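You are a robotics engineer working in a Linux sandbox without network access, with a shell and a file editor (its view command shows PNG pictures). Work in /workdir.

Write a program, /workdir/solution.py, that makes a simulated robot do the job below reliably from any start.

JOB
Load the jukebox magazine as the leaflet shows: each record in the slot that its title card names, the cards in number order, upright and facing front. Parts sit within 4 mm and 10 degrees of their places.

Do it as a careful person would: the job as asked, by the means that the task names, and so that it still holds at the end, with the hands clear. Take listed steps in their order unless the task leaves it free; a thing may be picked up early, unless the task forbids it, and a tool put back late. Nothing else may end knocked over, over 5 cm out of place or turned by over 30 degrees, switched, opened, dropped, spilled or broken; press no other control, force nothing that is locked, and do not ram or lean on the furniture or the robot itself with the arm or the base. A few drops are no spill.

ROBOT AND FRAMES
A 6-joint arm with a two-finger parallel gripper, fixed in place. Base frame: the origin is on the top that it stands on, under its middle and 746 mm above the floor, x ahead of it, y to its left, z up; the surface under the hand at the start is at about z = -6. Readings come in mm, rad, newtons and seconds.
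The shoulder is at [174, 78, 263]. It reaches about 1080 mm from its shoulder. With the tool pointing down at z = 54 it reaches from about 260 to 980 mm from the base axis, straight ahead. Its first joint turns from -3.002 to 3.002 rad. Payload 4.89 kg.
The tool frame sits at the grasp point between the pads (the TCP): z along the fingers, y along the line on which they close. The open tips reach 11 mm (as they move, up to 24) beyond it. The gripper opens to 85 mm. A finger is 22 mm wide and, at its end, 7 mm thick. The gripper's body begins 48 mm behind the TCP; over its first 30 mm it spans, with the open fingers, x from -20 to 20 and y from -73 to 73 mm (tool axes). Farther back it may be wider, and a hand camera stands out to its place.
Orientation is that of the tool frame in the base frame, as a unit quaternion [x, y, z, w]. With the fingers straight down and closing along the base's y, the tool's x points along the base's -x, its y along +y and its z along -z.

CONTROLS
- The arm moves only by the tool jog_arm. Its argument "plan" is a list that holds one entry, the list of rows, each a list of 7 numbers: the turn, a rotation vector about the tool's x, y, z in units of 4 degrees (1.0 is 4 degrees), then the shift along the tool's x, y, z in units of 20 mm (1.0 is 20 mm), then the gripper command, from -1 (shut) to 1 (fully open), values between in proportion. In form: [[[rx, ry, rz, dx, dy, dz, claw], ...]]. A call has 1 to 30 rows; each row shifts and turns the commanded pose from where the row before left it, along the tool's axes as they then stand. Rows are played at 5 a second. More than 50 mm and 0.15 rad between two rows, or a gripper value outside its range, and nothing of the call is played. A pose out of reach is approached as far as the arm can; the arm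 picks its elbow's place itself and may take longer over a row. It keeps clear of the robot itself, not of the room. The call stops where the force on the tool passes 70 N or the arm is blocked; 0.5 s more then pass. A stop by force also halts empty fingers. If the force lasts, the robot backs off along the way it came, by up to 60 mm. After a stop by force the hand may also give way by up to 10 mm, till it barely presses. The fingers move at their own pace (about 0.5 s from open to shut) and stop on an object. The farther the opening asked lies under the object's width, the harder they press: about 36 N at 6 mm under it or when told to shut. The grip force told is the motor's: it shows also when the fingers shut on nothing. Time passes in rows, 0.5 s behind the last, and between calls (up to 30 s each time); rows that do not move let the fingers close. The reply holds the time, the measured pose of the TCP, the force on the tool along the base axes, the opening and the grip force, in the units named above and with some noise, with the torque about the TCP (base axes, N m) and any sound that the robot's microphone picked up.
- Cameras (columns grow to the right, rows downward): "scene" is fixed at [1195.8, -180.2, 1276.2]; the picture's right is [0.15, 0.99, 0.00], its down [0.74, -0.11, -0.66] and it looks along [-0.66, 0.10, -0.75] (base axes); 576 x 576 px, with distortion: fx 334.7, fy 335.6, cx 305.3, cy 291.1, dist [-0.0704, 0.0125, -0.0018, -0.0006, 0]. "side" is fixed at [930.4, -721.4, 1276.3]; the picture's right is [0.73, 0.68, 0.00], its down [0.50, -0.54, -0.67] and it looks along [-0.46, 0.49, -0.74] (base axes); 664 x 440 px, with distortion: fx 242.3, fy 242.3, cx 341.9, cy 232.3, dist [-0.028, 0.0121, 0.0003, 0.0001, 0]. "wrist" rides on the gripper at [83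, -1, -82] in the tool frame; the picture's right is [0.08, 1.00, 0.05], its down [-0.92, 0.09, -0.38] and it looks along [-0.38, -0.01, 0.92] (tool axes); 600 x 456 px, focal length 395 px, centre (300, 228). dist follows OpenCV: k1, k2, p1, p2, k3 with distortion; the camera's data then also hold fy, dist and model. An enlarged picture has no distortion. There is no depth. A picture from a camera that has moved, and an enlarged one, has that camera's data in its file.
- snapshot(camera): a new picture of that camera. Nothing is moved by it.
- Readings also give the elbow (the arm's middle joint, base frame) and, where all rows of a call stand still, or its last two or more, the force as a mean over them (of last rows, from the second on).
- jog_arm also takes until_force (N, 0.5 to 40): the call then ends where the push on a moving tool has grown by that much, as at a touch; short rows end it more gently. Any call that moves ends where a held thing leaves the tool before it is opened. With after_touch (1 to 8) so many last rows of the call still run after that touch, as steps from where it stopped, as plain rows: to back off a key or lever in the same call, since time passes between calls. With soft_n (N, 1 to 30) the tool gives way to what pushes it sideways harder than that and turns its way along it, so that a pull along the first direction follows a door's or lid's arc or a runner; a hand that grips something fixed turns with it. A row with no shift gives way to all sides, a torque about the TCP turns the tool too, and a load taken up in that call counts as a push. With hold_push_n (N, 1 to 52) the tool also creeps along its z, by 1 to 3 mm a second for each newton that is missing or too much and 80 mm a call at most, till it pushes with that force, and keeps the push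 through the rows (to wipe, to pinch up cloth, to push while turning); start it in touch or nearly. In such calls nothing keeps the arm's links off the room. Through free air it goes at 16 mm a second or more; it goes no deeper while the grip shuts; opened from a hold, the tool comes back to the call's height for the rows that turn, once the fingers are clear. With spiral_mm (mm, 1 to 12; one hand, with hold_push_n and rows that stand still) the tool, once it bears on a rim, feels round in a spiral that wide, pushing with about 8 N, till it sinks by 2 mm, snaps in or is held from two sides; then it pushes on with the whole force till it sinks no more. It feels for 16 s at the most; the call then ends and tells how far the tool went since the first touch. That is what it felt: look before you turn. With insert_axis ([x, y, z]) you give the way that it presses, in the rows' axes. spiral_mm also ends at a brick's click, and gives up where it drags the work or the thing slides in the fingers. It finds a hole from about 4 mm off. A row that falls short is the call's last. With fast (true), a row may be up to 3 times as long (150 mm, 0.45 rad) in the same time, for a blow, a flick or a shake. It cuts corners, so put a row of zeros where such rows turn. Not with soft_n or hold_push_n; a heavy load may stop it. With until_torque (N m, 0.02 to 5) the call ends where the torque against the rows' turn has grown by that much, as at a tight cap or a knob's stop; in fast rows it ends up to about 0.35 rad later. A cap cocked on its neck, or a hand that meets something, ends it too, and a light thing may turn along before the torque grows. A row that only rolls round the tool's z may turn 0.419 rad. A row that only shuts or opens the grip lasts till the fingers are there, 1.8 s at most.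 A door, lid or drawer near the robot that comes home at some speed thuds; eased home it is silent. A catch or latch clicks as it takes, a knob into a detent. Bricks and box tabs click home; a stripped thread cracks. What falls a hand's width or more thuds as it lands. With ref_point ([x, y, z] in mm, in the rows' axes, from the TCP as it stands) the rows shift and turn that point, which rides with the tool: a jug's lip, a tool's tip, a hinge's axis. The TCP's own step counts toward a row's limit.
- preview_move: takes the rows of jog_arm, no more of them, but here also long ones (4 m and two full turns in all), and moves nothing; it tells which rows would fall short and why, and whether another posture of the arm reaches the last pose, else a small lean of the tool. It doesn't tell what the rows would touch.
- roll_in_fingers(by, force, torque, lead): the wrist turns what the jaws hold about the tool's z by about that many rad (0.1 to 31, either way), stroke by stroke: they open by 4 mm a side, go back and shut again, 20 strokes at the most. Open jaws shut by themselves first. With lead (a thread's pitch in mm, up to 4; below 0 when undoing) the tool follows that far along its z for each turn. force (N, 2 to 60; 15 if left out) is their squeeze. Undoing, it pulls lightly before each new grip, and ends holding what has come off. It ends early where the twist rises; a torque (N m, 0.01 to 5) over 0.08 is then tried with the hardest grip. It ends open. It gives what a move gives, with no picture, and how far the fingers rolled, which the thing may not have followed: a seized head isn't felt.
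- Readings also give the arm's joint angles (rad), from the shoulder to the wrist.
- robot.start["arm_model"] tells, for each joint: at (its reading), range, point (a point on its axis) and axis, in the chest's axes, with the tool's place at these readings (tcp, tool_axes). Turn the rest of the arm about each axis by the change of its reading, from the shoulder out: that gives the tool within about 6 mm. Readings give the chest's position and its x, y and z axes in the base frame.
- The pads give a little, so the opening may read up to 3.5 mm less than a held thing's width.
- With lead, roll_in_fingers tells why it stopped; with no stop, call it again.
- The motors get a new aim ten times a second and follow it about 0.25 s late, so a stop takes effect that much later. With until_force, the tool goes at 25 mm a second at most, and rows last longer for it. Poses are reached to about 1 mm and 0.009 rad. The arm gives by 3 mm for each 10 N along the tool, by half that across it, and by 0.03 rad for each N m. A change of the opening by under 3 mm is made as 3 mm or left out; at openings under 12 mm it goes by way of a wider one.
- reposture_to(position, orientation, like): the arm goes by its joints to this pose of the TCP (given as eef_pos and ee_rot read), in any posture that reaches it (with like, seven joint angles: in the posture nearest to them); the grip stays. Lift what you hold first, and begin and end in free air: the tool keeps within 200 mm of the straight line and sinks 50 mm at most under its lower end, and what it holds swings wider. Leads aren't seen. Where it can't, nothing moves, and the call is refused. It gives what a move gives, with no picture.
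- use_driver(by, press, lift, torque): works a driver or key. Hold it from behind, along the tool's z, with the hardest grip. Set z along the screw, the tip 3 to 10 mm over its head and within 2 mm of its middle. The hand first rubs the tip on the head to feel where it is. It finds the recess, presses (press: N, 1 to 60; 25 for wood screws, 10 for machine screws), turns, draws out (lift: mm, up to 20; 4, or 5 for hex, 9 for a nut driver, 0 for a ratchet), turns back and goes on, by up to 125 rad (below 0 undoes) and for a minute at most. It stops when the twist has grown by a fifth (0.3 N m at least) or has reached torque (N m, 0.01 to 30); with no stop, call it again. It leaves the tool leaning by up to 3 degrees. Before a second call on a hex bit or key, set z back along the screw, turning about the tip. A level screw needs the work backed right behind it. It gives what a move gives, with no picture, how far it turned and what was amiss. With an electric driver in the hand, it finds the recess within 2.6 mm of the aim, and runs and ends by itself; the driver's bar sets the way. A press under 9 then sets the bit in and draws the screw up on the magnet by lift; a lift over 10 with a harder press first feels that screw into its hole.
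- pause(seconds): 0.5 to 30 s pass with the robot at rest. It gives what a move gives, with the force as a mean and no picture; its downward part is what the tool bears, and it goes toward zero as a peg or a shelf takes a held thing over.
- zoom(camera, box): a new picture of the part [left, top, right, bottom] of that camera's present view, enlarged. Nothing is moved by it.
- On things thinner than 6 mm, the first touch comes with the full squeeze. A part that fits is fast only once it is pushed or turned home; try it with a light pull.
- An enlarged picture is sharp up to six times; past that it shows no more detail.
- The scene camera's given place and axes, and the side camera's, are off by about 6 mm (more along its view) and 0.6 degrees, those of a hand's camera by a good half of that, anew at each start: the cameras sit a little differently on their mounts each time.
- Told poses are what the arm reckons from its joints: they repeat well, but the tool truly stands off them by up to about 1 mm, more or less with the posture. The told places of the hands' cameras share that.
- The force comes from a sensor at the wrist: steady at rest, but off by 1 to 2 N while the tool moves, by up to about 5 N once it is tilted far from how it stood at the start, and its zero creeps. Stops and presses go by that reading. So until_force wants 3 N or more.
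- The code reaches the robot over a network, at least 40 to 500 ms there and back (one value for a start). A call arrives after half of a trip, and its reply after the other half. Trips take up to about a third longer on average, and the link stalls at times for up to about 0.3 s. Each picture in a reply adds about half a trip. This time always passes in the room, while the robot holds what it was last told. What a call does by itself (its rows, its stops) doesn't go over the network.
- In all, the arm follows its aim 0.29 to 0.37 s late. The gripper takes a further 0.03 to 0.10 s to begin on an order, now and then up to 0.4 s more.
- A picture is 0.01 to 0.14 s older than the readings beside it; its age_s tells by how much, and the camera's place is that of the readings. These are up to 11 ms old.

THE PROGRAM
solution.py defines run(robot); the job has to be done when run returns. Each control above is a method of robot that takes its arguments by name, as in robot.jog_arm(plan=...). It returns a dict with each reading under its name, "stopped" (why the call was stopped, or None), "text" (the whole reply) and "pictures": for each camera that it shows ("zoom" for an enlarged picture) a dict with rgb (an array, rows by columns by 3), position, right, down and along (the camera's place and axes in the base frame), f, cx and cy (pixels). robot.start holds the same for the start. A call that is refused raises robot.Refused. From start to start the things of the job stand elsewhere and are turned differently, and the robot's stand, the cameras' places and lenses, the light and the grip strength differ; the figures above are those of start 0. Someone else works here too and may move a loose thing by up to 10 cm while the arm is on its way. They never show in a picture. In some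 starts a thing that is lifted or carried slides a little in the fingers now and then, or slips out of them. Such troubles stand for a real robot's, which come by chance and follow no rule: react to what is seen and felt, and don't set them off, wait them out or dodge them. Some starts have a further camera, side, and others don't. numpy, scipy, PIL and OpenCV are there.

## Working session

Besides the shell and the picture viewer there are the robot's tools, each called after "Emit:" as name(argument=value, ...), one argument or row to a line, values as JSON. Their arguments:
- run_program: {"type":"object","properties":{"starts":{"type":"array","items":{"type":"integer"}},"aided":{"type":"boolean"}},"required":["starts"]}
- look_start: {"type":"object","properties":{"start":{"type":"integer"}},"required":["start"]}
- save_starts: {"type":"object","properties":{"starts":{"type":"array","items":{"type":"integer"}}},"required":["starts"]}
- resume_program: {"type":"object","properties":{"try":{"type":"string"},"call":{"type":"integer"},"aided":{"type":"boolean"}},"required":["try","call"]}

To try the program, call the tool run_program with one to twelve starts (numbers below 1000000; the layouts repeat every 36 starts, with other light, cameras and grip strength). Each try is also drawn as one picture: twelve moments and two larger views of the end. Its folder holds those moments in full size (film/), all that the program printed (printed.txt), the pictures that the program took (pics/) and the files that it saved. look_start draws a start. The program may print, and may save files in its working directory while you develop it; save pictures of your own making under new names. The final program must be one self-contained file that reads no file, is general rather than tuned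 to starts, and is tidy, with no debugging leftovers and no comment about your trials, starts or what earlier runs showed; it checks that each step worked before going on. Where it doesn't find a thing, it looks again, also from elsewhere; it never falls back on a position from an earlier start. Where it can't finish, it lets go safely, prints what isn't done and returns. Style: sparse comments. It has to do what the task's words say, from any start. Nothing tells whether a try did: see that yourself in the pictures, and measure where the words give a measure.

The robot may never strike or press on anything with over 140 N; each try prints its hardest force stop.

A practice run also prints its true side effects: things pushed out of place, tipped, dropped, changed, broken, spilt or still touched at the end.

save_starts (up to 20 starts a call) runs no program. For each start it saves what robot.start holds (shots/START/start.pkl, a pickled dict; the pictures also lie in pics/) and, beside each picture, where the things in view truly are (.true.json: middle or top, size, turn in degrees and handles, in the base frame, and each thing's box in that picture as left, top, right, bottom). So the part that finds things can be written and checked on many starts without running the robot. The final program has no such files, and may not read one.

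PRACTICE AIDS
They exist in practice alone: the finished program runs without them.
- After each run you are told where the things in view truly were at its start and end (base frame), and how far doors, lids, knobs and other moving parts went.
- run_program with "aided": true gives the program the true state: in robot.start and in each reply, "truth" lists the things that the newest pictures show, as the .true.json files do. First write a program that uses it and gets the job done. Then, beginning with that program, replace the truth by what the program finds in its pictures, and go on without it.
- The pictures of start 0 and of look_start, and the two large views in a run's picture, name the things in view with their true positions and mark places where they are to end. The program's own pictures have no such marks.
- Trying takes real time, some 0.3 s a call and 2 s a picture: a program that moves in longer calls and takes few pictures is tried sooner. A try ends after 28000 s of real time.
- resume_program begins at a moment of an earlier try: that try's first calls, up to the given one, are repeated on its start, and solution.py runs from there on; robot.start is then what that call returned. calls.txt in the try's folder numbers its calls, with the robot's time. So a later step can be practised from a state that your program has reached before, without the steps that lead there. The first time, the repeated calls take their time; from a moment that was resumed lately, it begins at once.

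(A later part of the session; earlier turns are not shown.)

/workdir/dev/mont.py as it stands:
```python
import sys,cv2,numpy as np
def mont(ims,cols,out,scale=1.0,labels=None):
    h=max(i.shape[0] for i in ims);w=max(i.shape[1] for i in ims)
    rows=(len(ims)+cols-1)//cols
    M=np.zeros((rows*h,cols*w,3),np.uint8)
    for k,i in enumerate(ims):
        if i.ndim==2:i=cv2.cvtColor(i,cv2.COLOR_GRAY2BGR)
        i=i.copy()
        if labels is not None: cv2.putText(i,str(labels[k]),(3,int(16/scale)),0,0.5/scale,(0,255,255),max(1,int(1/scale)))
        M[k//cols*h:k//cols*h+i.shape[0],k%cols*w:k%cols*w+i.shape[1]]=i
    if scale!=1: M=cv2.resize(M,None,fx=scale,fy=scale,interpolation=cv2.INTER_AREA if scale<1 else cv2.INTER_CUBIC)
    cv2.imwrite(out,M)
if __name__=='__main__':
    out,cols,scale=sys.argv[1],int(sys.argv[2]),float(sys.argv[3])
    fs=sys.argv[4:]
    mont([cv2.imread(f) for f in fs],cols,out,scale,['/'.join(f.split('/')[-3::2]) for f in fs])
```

View /workdir/dev/m1.png

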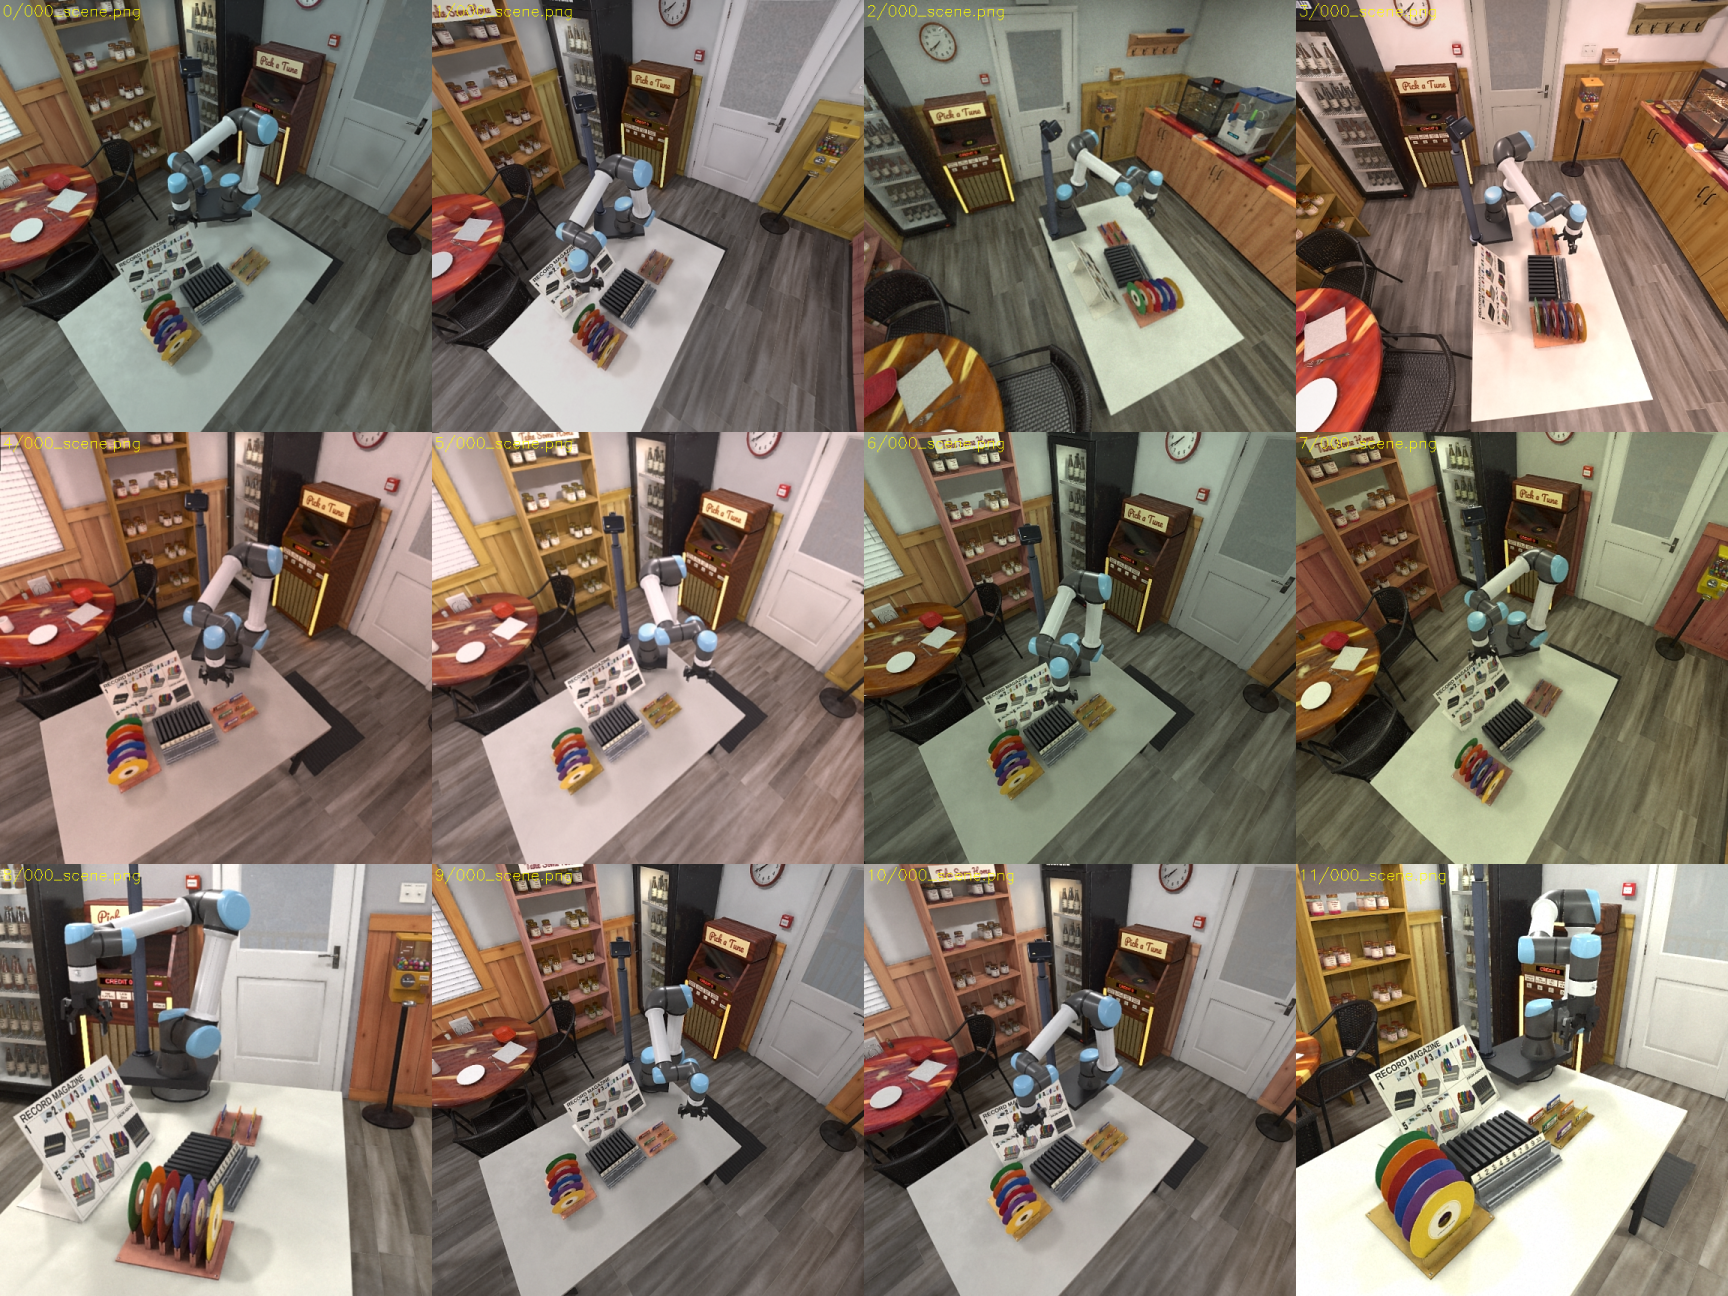

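View /workdir/dev/m2.png

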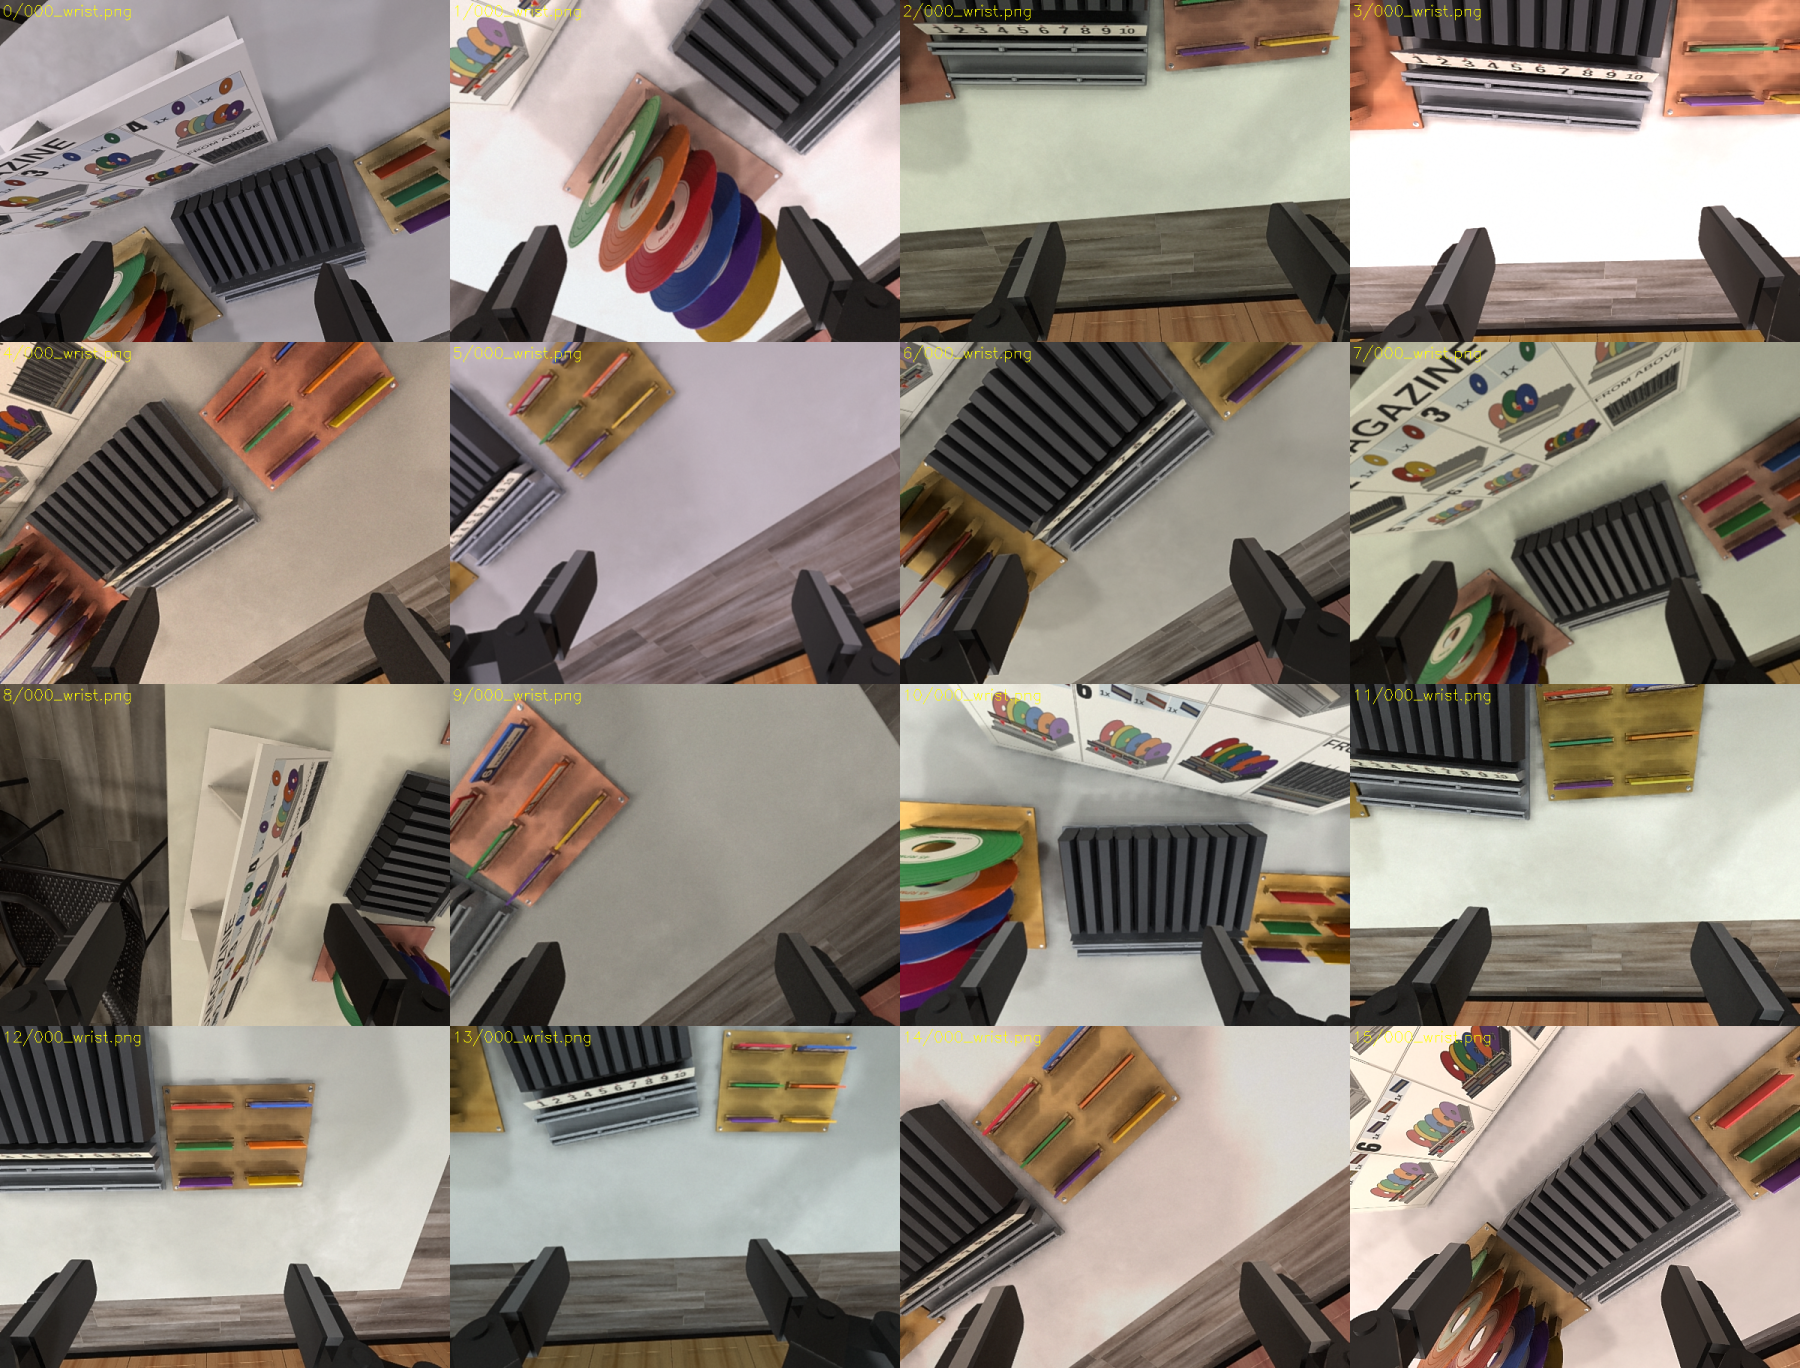

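```bash
cd /workdir && cat > dev/base.py <<'E'
import pickle
import numpy as np
import cv2
from scipy.spatial.transform import Rotation as Rot

UP = np.array([0.0, 0.0, 1.0])


def unit(v):
    v = np.asarray(v, float)
    return v / np.linalg.norm(v)


def heading(a):
    return np.array([np.cos(a), np.sin(a), 0.0])


def tool_down(x_heading, pitch=0.0):
    x = heading(x_heading)
    R = np.column_stack([x, np.cross(-UP, x), -UP])
    return R @ Rot.from_rotvec([0, -pitch, 0]).as_matrix()


class Arm:
    def __init__(self, robot):
        self.robot = robot
        self.take(robot.start)

    def take(self, r):
        self.last = r
        self.p = np.array(r['eef_pos'], float)
        self.R = Rot.from_quat(r['ee_rot']).as_matrix()
        self.q = np.array(r['joint angles'])
        return r

    def rows(self, p0, R0, p1, R1, claw, step=45.0, turn=0.14):
        rv = Rot.from_matrix(R0.T @ R1).as_rotvec()
        n = int(max(1, np.ceil(np.linalg.norm(p1 - p0) / step), np.ceil(np.linalg.norm(rv) / turn)))
        out = []
        for i in range(n):
            Ri = R0 @ Rot.from_rotvec(rv * i / n).as_matrix()
            out.append([*(np.degrees(rv / n) / 4), *(Ri.T @ (p1 - p0) / n / 20), claw])
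        return [[float(v) for v in r] for r in out]

    def go(self, p, R=None, claw=1.0, step=45.0, **kw):
        R = self.R if R is None else R
        rows = self.rows(self.p, self.R, np.array(p, float), R, claw, step)
        for i in range(0, len(rows), 30):
            r = self.take(self.robot.jog_arm(plan=[rows[i:i + 30]], **kw))
            if r['stopped']:
                print('stopped', r['stopped'])
                break
        return r
E
cat dev/base.py > solution.py; cat >> solution.py <<'E'


def run(robot):
    T = {t['name']: t for t in robot.start['truth']['things']} if isinstance(robot.start['truth'], dict) else {t['name']: t for t in robot.start['truth']}
    print(robot.start['truth'])
    a = Arm(robot)
    m = T['record magazine']
    yaw = np.radians(m['yaw'])
    X, Y = heading(yaw), heading(yaw + np.pi / 2)
    c = np.array(m['centre']); c[2] = m['foot_top_z'][0]
    r = a.go([a.p[0], a.p[1], 400])
    print(r['text'], list(r['pictures']), list(r))
    a.go(c + [0, 0, 400], tool_down(np.pi / 2))
    a.go(c + [0, 0, 400] - 50 * Y, tool_down(yaw - np.pi / 2))
    print(a.last['text'])
    r = robot.snapshot(camera='wrist')
    print(r['text'], list(r))
    L = T['magazine leaflet']
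    lc = np.array(L['centre']); ly = np.radians(L['yaw'])
    a.go(lc + heading(ly - np.pi / 2) * 230 + [0, 0, 170], tool_down(ly - np.pi / 2, 0.5))
    print(a.last['text'])
    robot.snapshot(camera='wrist')
    for box in ([0, 0, 300, 228], [300, 0, 600, 228], [0, 200, 300, 428], [300, 200, 600, 428]):
        r = robot.zoom(camera='wrist', box=box)
    print(r['text'], {k: (v if k != 'rgb' else v.shape) for k, v in r['pictures']['zoom'].items()})
    a.go(c - 180 * Y + [0, 0, 160], tool_down(yaw - np.pi / 2, 0.4))
    robot.snapshot(camera='wrist')
    robot.zoom(camera='wrist', box=[100, 150, 300, 350])
    cc = np.mean([t['centre'] for n, t in T.items() if n.endswith('card')], 0)
    cy = np.radians(T['red title card']['yaw'])
    a.go(cc + heading(cy - np.pi / 2) * 70 + [0, 0, 140], tool_down(cy - np.pi / 2, 0.3))
    robot.snapshot(camera='wrist')
    robot.zoom(camera='wrist', box=[150, 100, 450, 350])
    print(a.last['text'])
E
```

```text
(no output)
```

Emit:
run_program(
  starts=[0],
  aided=true,
)

```text
start 0: the program ran to its end; ended at 14 s after 16 calls; force stops 0; side effects: none; picture: runs/004_start0/film.png
truly, at the start (base frame, mm): red record middle [756.0, -406.0, 93.0], turned 129.0 degrees; red title card middle [449.0, -18.0, 20.0], turned 129.0 degrees; yellow record middle [865.0, -355.0, 93.0], turned 129.0 degrees; yellow title card middle [468.0, 128.0, 20.0], turned 129.0 degrees; green record middle [683.0, -440.0, 93.0], turned 129.0 degrees; green title card middle [490.0, 15.0, 20.0], turned 129.0 degrees; blue record middle [792.0, -389.0, 93.0], turned 129.0 degrees; blue title card middle [385.0, 60.0, 20.0], turned 129.0 degrees; orange record middle [718.0, -424.0, 93.0], turned 129.0 degrees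; orange title card middle [427.0, 94.0, 20.0], turned 129.0 degrees; purple record middle [828.0, -372.0, 93.0], turned 129.0 degrees; purple title card middle [532.0, 49.0, 20.0], turned 129.0 degrees; magazine leaflet middle [460.0, -414.0, 121.0], turned 119.0 degrees; record magazine middle [603.0, -179.0, 25.0], turned 118.0 degrees
truly, at the end (base frame, mm): red record middle [756.0, -406.0, 93.0], turned 129.0 degrees; red title card middle [449.0, -18.0, 20.0], turned 129.0 degrees; yellow record middle [865.0, -355.0, 93.0], turned 129.0 degrees; yellow title card middle [468.0, 128.0, 20.0], turned 129.0 degrees; green record middle [683.0, -440.0, 93.0], turned 129.0 degrees; green title card middle [490.0, 15.0, 20.0], turned 129.0 degrees; blue record middle [792.0, -389.0, 93.0], turned 129.0 degrees; blue title card middle [385.0, 60.0, 20.0], turned 129.0 degrees; orange record middle [718.0, -424.0, 93.0], turned 129.0 degrees; orange title card middle [427.0, 94.0, 20.0], turned 129.0 degrees; purple record middle [828.0, -372.0, 93.0], turned 129.0 degrees; purple title card middle [532.0, 49.0, 20.0], turned 129.0 degrees; record magazine middle [603.0, -179.0, 25.0], turned 118.0 degrees
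 119.0, 'tilt': 0, 'foot_top_z': [-6.0, 247.0]}, {'name': 'record magazine', 'centre': [603.0, -179.0, 25.0], 'size': [265.0, 229.0, 62.0], 'yaw': 118.0, 'tilt': 0, 'foot_top_z': [-6.0, 56.0]}]
clock: 1.2
eef_pos: [407.1, -266.6, 400.0]
ee_rot: [0.0, 1.0, -0.001, 0.001]
contact_force: [-0.8, -0.7, -1.0]
ft_torque: [0.1, -0.13, -0.01]
grip_width: 85.2
grip_force: 0.0
joint angles: [-0.967, -0.175, 0.0, 1.847, 1.676, 1.571, -0.965]
elbow: [24.1, 65.1, 682.1]
joints allow a turn about the tool's z of: [4.014, -2.094]
chest position: [0.1, 0.1, 263.0]
chest axes: [[1.0, 0.0, 0.0], [0.0, 1.0, 0.0], [0.0, 0.0, 1.0]] [] ['stopped', 'text', 'clock', 'eef_pos', 'ee_rot', 'contact_force', 'ft_torque', 'grip_width', 'grip_force', 'joint angles', 'elbow', "joints allow a turn about the tool's z of", 'chest position', 'chest axes', 'truth', 'pictures']
clock: 6.7
eef_pos: [646.9, -155.7, 394.0]
ee_rot: [0.971, 0.24, -0.001, 0.001]
contact_force: [-0.6, -0.8, 0.0]
ft_torque: [0.11, -0.09, 0.0]
grip_width: 85.2
grip_force: 0.1
joint angles: [-0.482, 0.243, 0.0, 1.429, 1.674, 1.573, 2.175]
elbow: [153.9, -41.1, 675.8]
joints allow a turn about the tool's z of: [0.873, -5.236]
chest position: [0.1, 0.1, 263.0]
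chest axes: [[1.0, 0.0, 0.0], [0.0, 1.0, 0.0], [0.0, 0.0, 1.0]]
taken ['stopped', 'text', 'taken', 'truth', 'pictures']
clock: 8.5
eef_pos: [662.2, -302.8, 291.4]
ee_rot: [0.938, 0.244, -0.238, 0.062]
contact_force: [-0.9, -0.3, 0.4]
ft_torque: [0.07, -0.17, -0.01]
grip_width: 85.2
grip_force: 0.0
joint angles: [-0.518, 0.634, 0.0, 1.127, 1.487, 1.991, 2.175]
elbow: [281.8, -119.0, 604.9]
joints allow a turn about the tool's z of: [0.873, -5.236]
chest position: [0.1, 0.1, 263.0]
chest axes: [[1.0, -0.0001, 0.0], [0.0001, 1.0, 0.0], [0.0, 0.0, 1.0]]
2.00 times; it has an f, cx and cy of its own {'position': array([ 759.8, -246.7,  322.6]), 'right': array([ 0.53  , -0.8443, -0.0791]), 'down': array([-0.5012, -0.3872,  0.7739]), 'along': array([-0.684 , -0.3705, -0.6284]), 'f': 789.3, 'cx': 0.0, 'cy': 56.0, 'age_s': 0.03, 'rgb': (456, 600, 3)}
clock: 13.9
eef_pos: [514.4, 100.1, 158.7]
ee_rot: [0.933, 0.329, -0.138, 0.052]
contact_force: [-0.3, -1.0, 0.1]
ft_torque: [0.16, -0.08, -0.04]
grip_width: 85.2
grip_force: 0.0
joint angles: [0.023, 0.283, 0.0, 2.004, 2.053, 1.754, 2.508]
elbow: [178.9, 10.0, 671.0]
joints allow a turn about the tool's z of: [0.524, -5.411]
chest position: [0.1, 0.1, 263.0]
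chest axes: [[1.0, 0.0001, 0.0], [-0.0001, 1.0, 0.0], [0.0, 0.0, 1.0]]
```

```bash
cd /workdir && ls -R runs/004_start0 | head -60; cat runs/004_start0/calls.txt; python3 dev/mont.py dev/m1.png 3 1 $(ls runs/004_start0/pics/*.png | grep -v 000_)
```

```text
runs/004_start0:
calls.txt
film
film.png
pics
printed.txt
solution.py

runs/004_start0/film:
00_0s.png
01_0s.png
02_7s.png
03_7s.png
04_7s.png
05_7s.png
06_14s.png
07_14s.png
08_14s.png
09_14s.png
10_14s.png
11_14s.png

runs/004_start0/pics:
000_scene.json
000_scene.png
000_side.json
000_side.png
000_wrist.json
000_wrist.png
005_wrist.json
005_wrist.png
007_wrist.json
007_wrist.png
008_zoom.json
008_zoom.png
009_zoom.json
009_zoom.png
010_zoom.json
010_zoom.png
011_zoom.json
011_zoom.png
013_wrist.json
013_wrist.png
014_zoom.json
014_zoom.png
017_wrist.json
017_wrist.png
018_zoom.json
018_zoom.png
1 1.2 s jog_arm
2 4.4 s jog_arm
3 6.7 s jog_arm
4 6.8 s snapshot
5 8.5 s jog_arm
6 8.6 s snapshot
7 8.7 s zoom
8 8.9 s zoom
9 9.0 s zoom
10 9.2 s zoom
11 11.2 s jog_arm
12 11.3 s snapshot
13 11.4 s zoom
14 13.9 s jog_arm
15 14.0 s snapshot
16 14.1 s zoom
```

View /workdir/dev/m1.png

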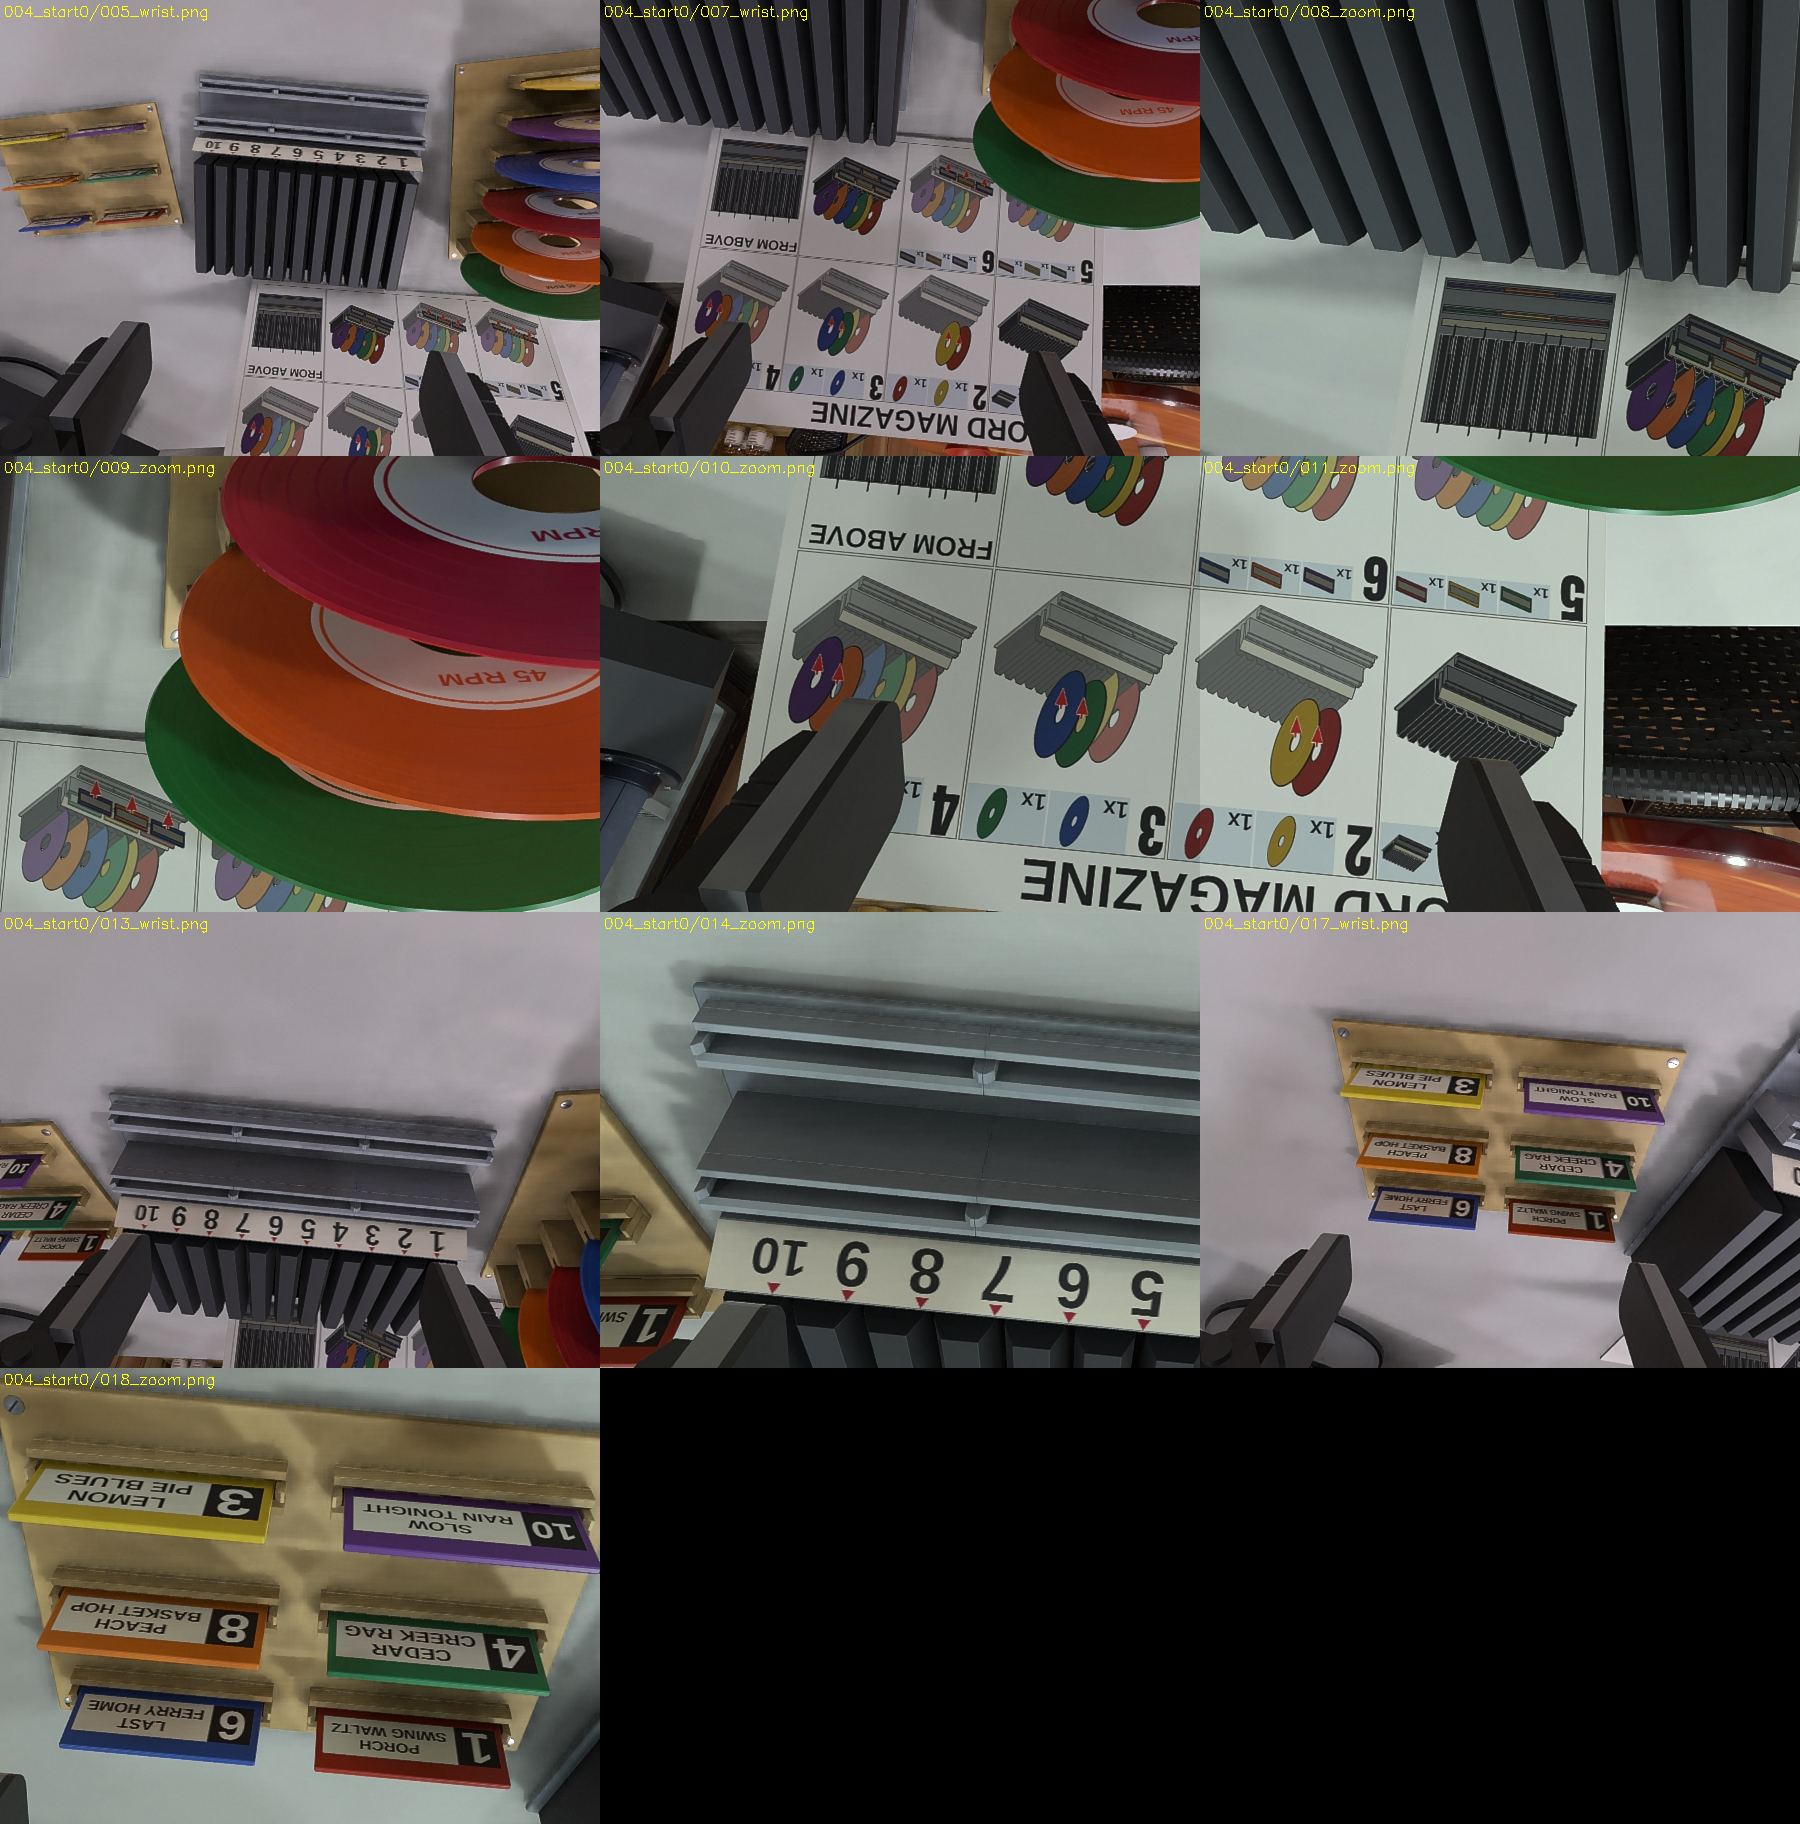

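View /workdir/runs/004_start0/film.png

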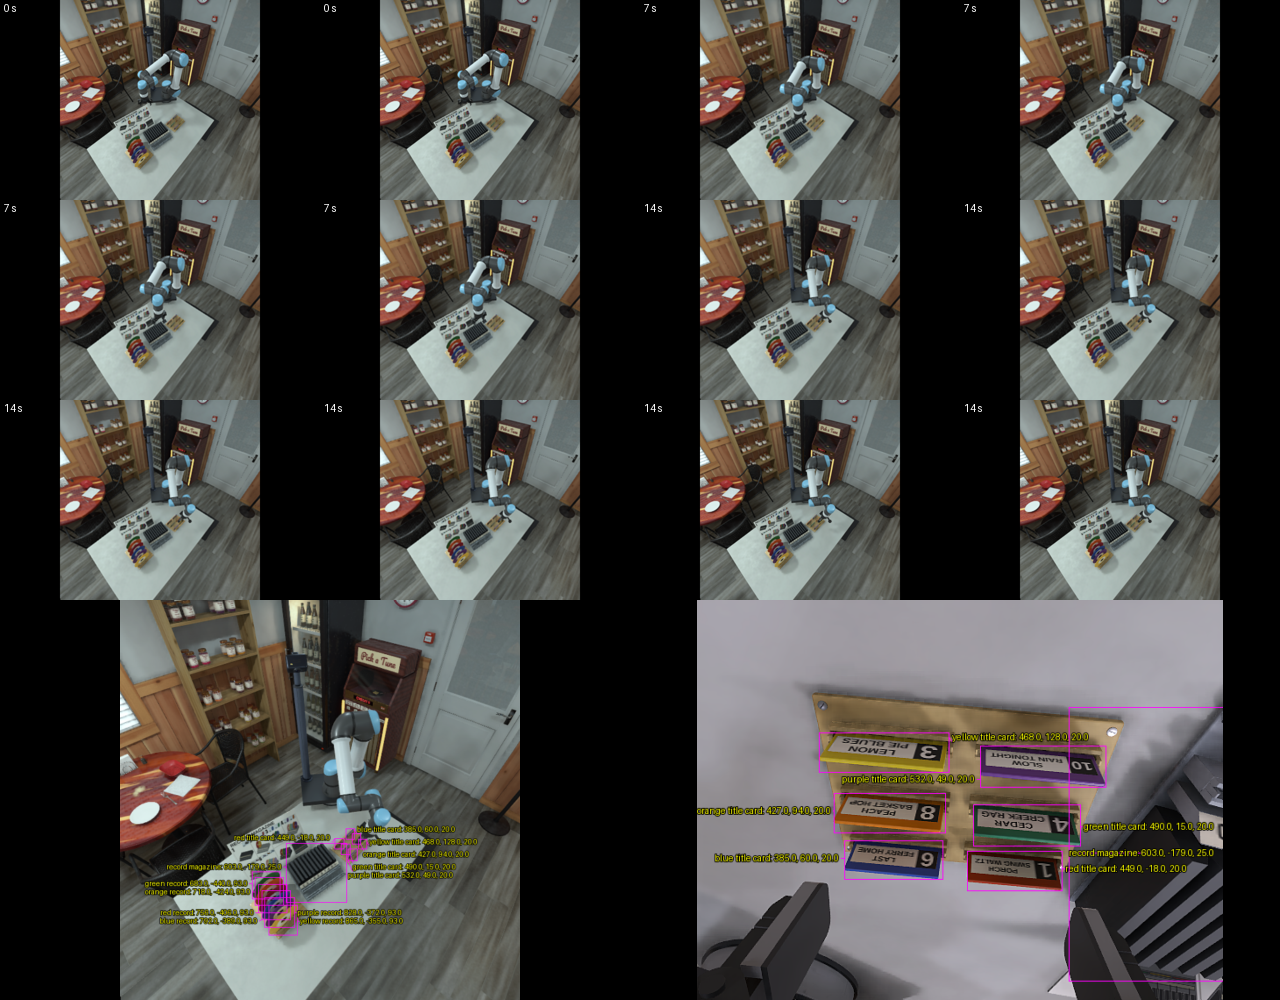

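```bash
cd /workdir && cat dev/base.py > solution.py; cat >> solution.py <<'E'


def proj(pic, P):
    d = np.asarray(P, float) - pic['position']
    x, y = d @ pic['right'] / (d @ pic['along']), d @ pic['down'] / (d @ pic['along'])
    if 'dist' in pic:
        k1, k2 = pic['dist'][:2]
        r2 = x * x + y * y
        x, y = x * (1 + k1 * r2 + k2 * r2 * r2), y * (1 + k1 * r2 + k2 * r2 * r2)
    return np.array([pic['cx'] + pic['f'] * x, pic['cy'] + pic['f'] * y])


def run(robot):
    T = {t['name']: t for t in robot.start['truth']}
    a = Arm(robot)
    m = T['record magazine']
    yaw = np.radians(m['yaw'])
    X, Y = heading(yaw), heading(yaw + np.pi / 2)
    c = np.array(m['centre']); c[2] = m['foot_top_z'][0]
    w = robot.start['pictures']['wrist']
    cam_t = a.R.T @ (w['position'] - a.p); cam_a = a.R.T @ w['along']; cam_d = a.R.T @ w['down']
    def look(target, head, pitch, dist, zooms=(), claw=1):
        R = tool_down(head, pitch)
        ray = R @ unit(cam_a - 0.15 * cam_d)
        a.go(target - ray * dist - R @ cam_t, R, claw)
        a.take(robot.pause(seconds=0.5))
        print(a.p, a.q)
        pic = robot.snapshot(camera='wrist')['pictures']['wrist']
        for P, k in zooms:
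            u, v = proj(pic, P)
            u = np.clip(u, 300 / k, 600 - 300 / k); v = np.clip(v, 228 / k, 456 - 228 / k)
            robot.zoom(camera='wrist', box=[u - 300 / k, v - 228 / k, u + 300 / k, v + 228 / k])
    a.go([a.p[0], a.p[1], 400])
    a.go(c + [0, 0, 400], tool_down(np.pi / 2))
    M = lambda x, y, z: c + x * X + y * Y + z * UP
    look(M(130, -70, 20), yaw, 0.7, 260, [(M(130, -75, 25), 3), (M(130, 50, 30), 2)])
    look(M(100, -80, 20), yaw, 0.0, 230, [(M(110, -85, 20), 4)])
    look(M(0, 40, 20), yaw, -0.2, 330, [])
    a.go(c + [0, 0, 300], tool_down(yaw - np.pi / 2))
    look(M(12, 40, 20), yaw - np.pi / 2, -0.23, 300, [(M(12, 0, 30), 4), (M(12, 80, 30), 4)])
    look(M(80, -80, 20), yaw - np.pi / 2, -0.23, 230, [(M(85, -85, 20), 3)])
    look(M(0, -50, 40), yaw - np.pi / 2, 0.4, 260, [(M(-85, -50, 40), 4), (M(0, -50, 40), 4), (M(85, -50, 40), 4)])
    L = T['magazine leaflet']
    lc = np.array(L['centre']); ly = np.radians(L['yaw'])
    a.go(c + [0, 0, 300], tool_down(yaw - np.pi / 2))
    look(lc + heading(ly) * 60, ly - np.pi / 2 + 0.3, 0.45, 400, [(lc + heading(ly) * 140 + heading(ly - np.pi / 2) * 70 - 65 * UP, 4), (lc + heading(ly) * 45 + heading(ly - np.pi / 2) * 70 - 65 * UP, 4)])
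    sc = robot.start['pictures']['scene']
    P = np.array([750, -180, 650.0])
    d = unit(sc['position'] - P)
    for R in (tool_down(np.pi, -np.arcsin(d[2])),):
        a.go(c + [0, 0, 400], tool_down(np.pi / 2))
        for claw in (-1, -0.6):
            a.go(P, R, claw)
            a.go(P, R, claw)
            print(a.last['text'])
            u, v = proj(sc, a.p - a.R[:, 2] * 70)
            robot.zoom(camera='scene', box=[u - 55, v - 55, u + 55, v + 55])
    a.go(P, R @ Rot.from_rotvec([0, 0, np.pi / 2]).as_matrix(), -1)
    print(a.last['text'])
    u, v = proj(sc, a.p - a.R[:, 2] * 70)
    robot.zoom(camera='scene', box=[u - 55, v - 55, u + 55, v + 55])
E
```

```text
(no output)
```

Emit:
run_program(
  starts=[0],
  aided=true,
)

```text
start 0: the program ran to its end; ended at 42 s after 45 calls; force stops 0; side effects: none; picture: runs/005_start0/film.png
truly, at the start (base frame, mm): red record middle [756.0, -406.0, 93.0], turned 129.0 degrees; red title card middle [449.0, -18.0, 20.0], turned 129.0 degrees; yellow record middle [865.0, -355.0, 93.0], turned 129.0 degrees; yellow title card middle [468.0, 128.0, 20.0], turned 129.0 degrees; green record middle [683.0, -440.0, 93.0], turned 129.0 degrees; green title card middle [490.0, 15.0, 20.0], turned 129.0 degrees; blue record middle [792.0, -389.0, 93.0], turned 129.0 degrees; blue title card middle [385.0, 60.0, 20.0], turned 129.0 degrees; orange record middle [718.0, -424.0, 93.0], turned 129.0 degrees; orange title card middle [427.0, 94.0, 20.0], turned 129.0 degrees; purple record middle [828.0, -372.0, 93.0], turned 129.0 degrees; purple title card middle [532.0, 49.0, 20.0], turned 129.0 degrees; magazine leaflet middle [460.0, -414.0, 121.0], turned 119.0 degrees; record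 magazine middle [603.0, -179.0, 25.0], turned 118.0 degrees
truly, at the end (base frame, mm): red record middle [756.0, -406.0, 93.0], turned 129.0 degrees; red title card middle [449.0, -18.0, 20.0], turned 129.0 degrees; yellow record middle [865.0, -355.0, 93.0], turned 129.0 degrees; yellow title card middle [468.0, 128.0, 20.0], turned 129.0 degrees; green record middle [683.0, -440.0, 93.0], turned 129.0 degrees; green title card middle [490.0, 15.0, 20.0], turned 129.0 degrees; blue record middle [792.0, -389.0, 93.0], turned 129.0 degrees; blue title card middle [385.0, 60.0, 20.0], turned 129.0 degrees; orange record middle [718.0, -424.0, 93.0], turned 129.0 degrees; orange title card middle [427.0, 94.0, 20.0], turned 129.0 degrees; purple record middle [828.0, -372.0, 93.0], turned 129.0 degrees; purple title card middle [532.0, 49.0, 20.0], turned 129.0 degrees
[568.   53.6 157.7] [0.129 0.4   0.    2.222 2.909 2.218 1.117]
[646.4 -75.3 156.2] [-0.354  0.424  0.     1.848  2.278  1.574  0.728]
[ 600.9 -239.4  246.2] [-0.679  0.382  0.     1.595  1.789  1.492  0.394]
[ 513.1 -223.2  215.9] [-0.834  0.108  0.     2.119  2.283  1.354  1.824]
[ 585.2 -105.   145.4] [-0.545  0.297  0.     2.147  2.562  1.372  2.121]
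[ 692.5 -140.2  199.6] [-0.321  0.637  0.     1.337  1.691  1.855  2.372]
[ 538.9 -264.9  392.2] [-0.56   0.192  0.     1.536  1.63   2.012  1.796]
clock: 37.3
eef_pos: [668.9, -178.6, 508.4]
ee_rot: [0.426, 0.875, -0.001, -0.23]
contact_force: [-1.2, 0.5, -0.3]
ft_torque: [-0.05, -0.19, -0.02]
grip_width: 0.0
grip_force: 28.8
joint angles: [-0.49, 0.866, 0.0, 0.073, 0.475, 1.59, 0.419]
elbow: [348.9, -146.0, 537.9]
out of reach, approached as far as the arm can: row 1 (row 1: joint 3 at its end (1 is at the shoulder); short by 20.0 mm and 0.122 rad)
joints allow a turn about the tool's z of: [2.618, -3.316]
chest position: [0.1, 0.1, 263.0]
chest axes: [[1.0, 0.0, 0.0], [0.0, 1.0, 0.0], [0.0, 0.0, 1.0]]
clock: 40.1
eef_pos: [668.9, -178.6, 508.4]
ee_rot: [0.426, 0.875, -0.001, -0.23]
contact_force: [-1.4, 0.4, -0.4]
ft_torque: [-0.03, -0.19, -0.03]
grip_width: 16.8
grip_force: 0.1
joint angles: [-0.49, 0.866, 0.0, 0.073, 0.475, 1.59, 0.419]
elbow: [348.9, -146.0, 537.9]
out of reach, approached as far as the arm can: row 1 (row 1: joint 3 at its end (1 is at the shoulder); short by 23.0 mm and 0.14 rad)
joints allow a turn about the tool's z of: [2.618, -3.316]
chest position: [0.1, 0.1, 263.0]
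chest axes: [[1.0, 0.0, 0.0], [0.0, 1.0, 0.0], [0.0, 0.0, 1.0]]
clock: 41.9
eef_pos: [668.9, -178.8, 509.3]
ee_rot: [0.429, 0.873, 0.0, -0.23]
contact_force: [-1.2, 0.4, -0.7]
ft_torque: [-0.03, -0.15, -0.02]
grip_width: 0.0
grip_force: 28.8
joint angles: [-0.492, 0.876, 0.0, 0.049, 0.463, 1.587, 0.426]
elbow: [351.1, -148.1, 535.0]
out of reach, approached as far as the arm can: row 1 (row 1: joint 3 at its end (1 is at the shoulder); short by 23.0 mm and 0.122 rad)
joints allow a turn about the tool's z of: [2.618, -3.491]
chest position: [0.1, 0.1, 263.0]
chest axes: [[1.0, 0.0, 0.0], [0.0, 1.0, 0.0], [0.0, 0.0, 1.0]]
```

```bash
cd /workdir && ls runs/005_start0/pics/*.png | grep -v 000_ | xargs -n1 basename | tr '\n' ' '; python3 dev/mont.py dev/m1.png 3 1 $(ls runs/005_start0/pics/*.png | grep -v 000_ | head -9)
```

```text
006_wrist.png 007_zoom.png 008_zoom.png 011_wrist.png 012_zoom.png 016_wrist.png 021_wrist.png 022_zoom.png 023_zoom.png 026_wrist.png 027_zoom.png 031_wrist.png 032_zoom.png 033_zoom.png 034_zoom.png 039_wrist.png 040_zoom.png 041_zoom.png 046_zoom.png 049_zoom.png 051_zoom.png 
```

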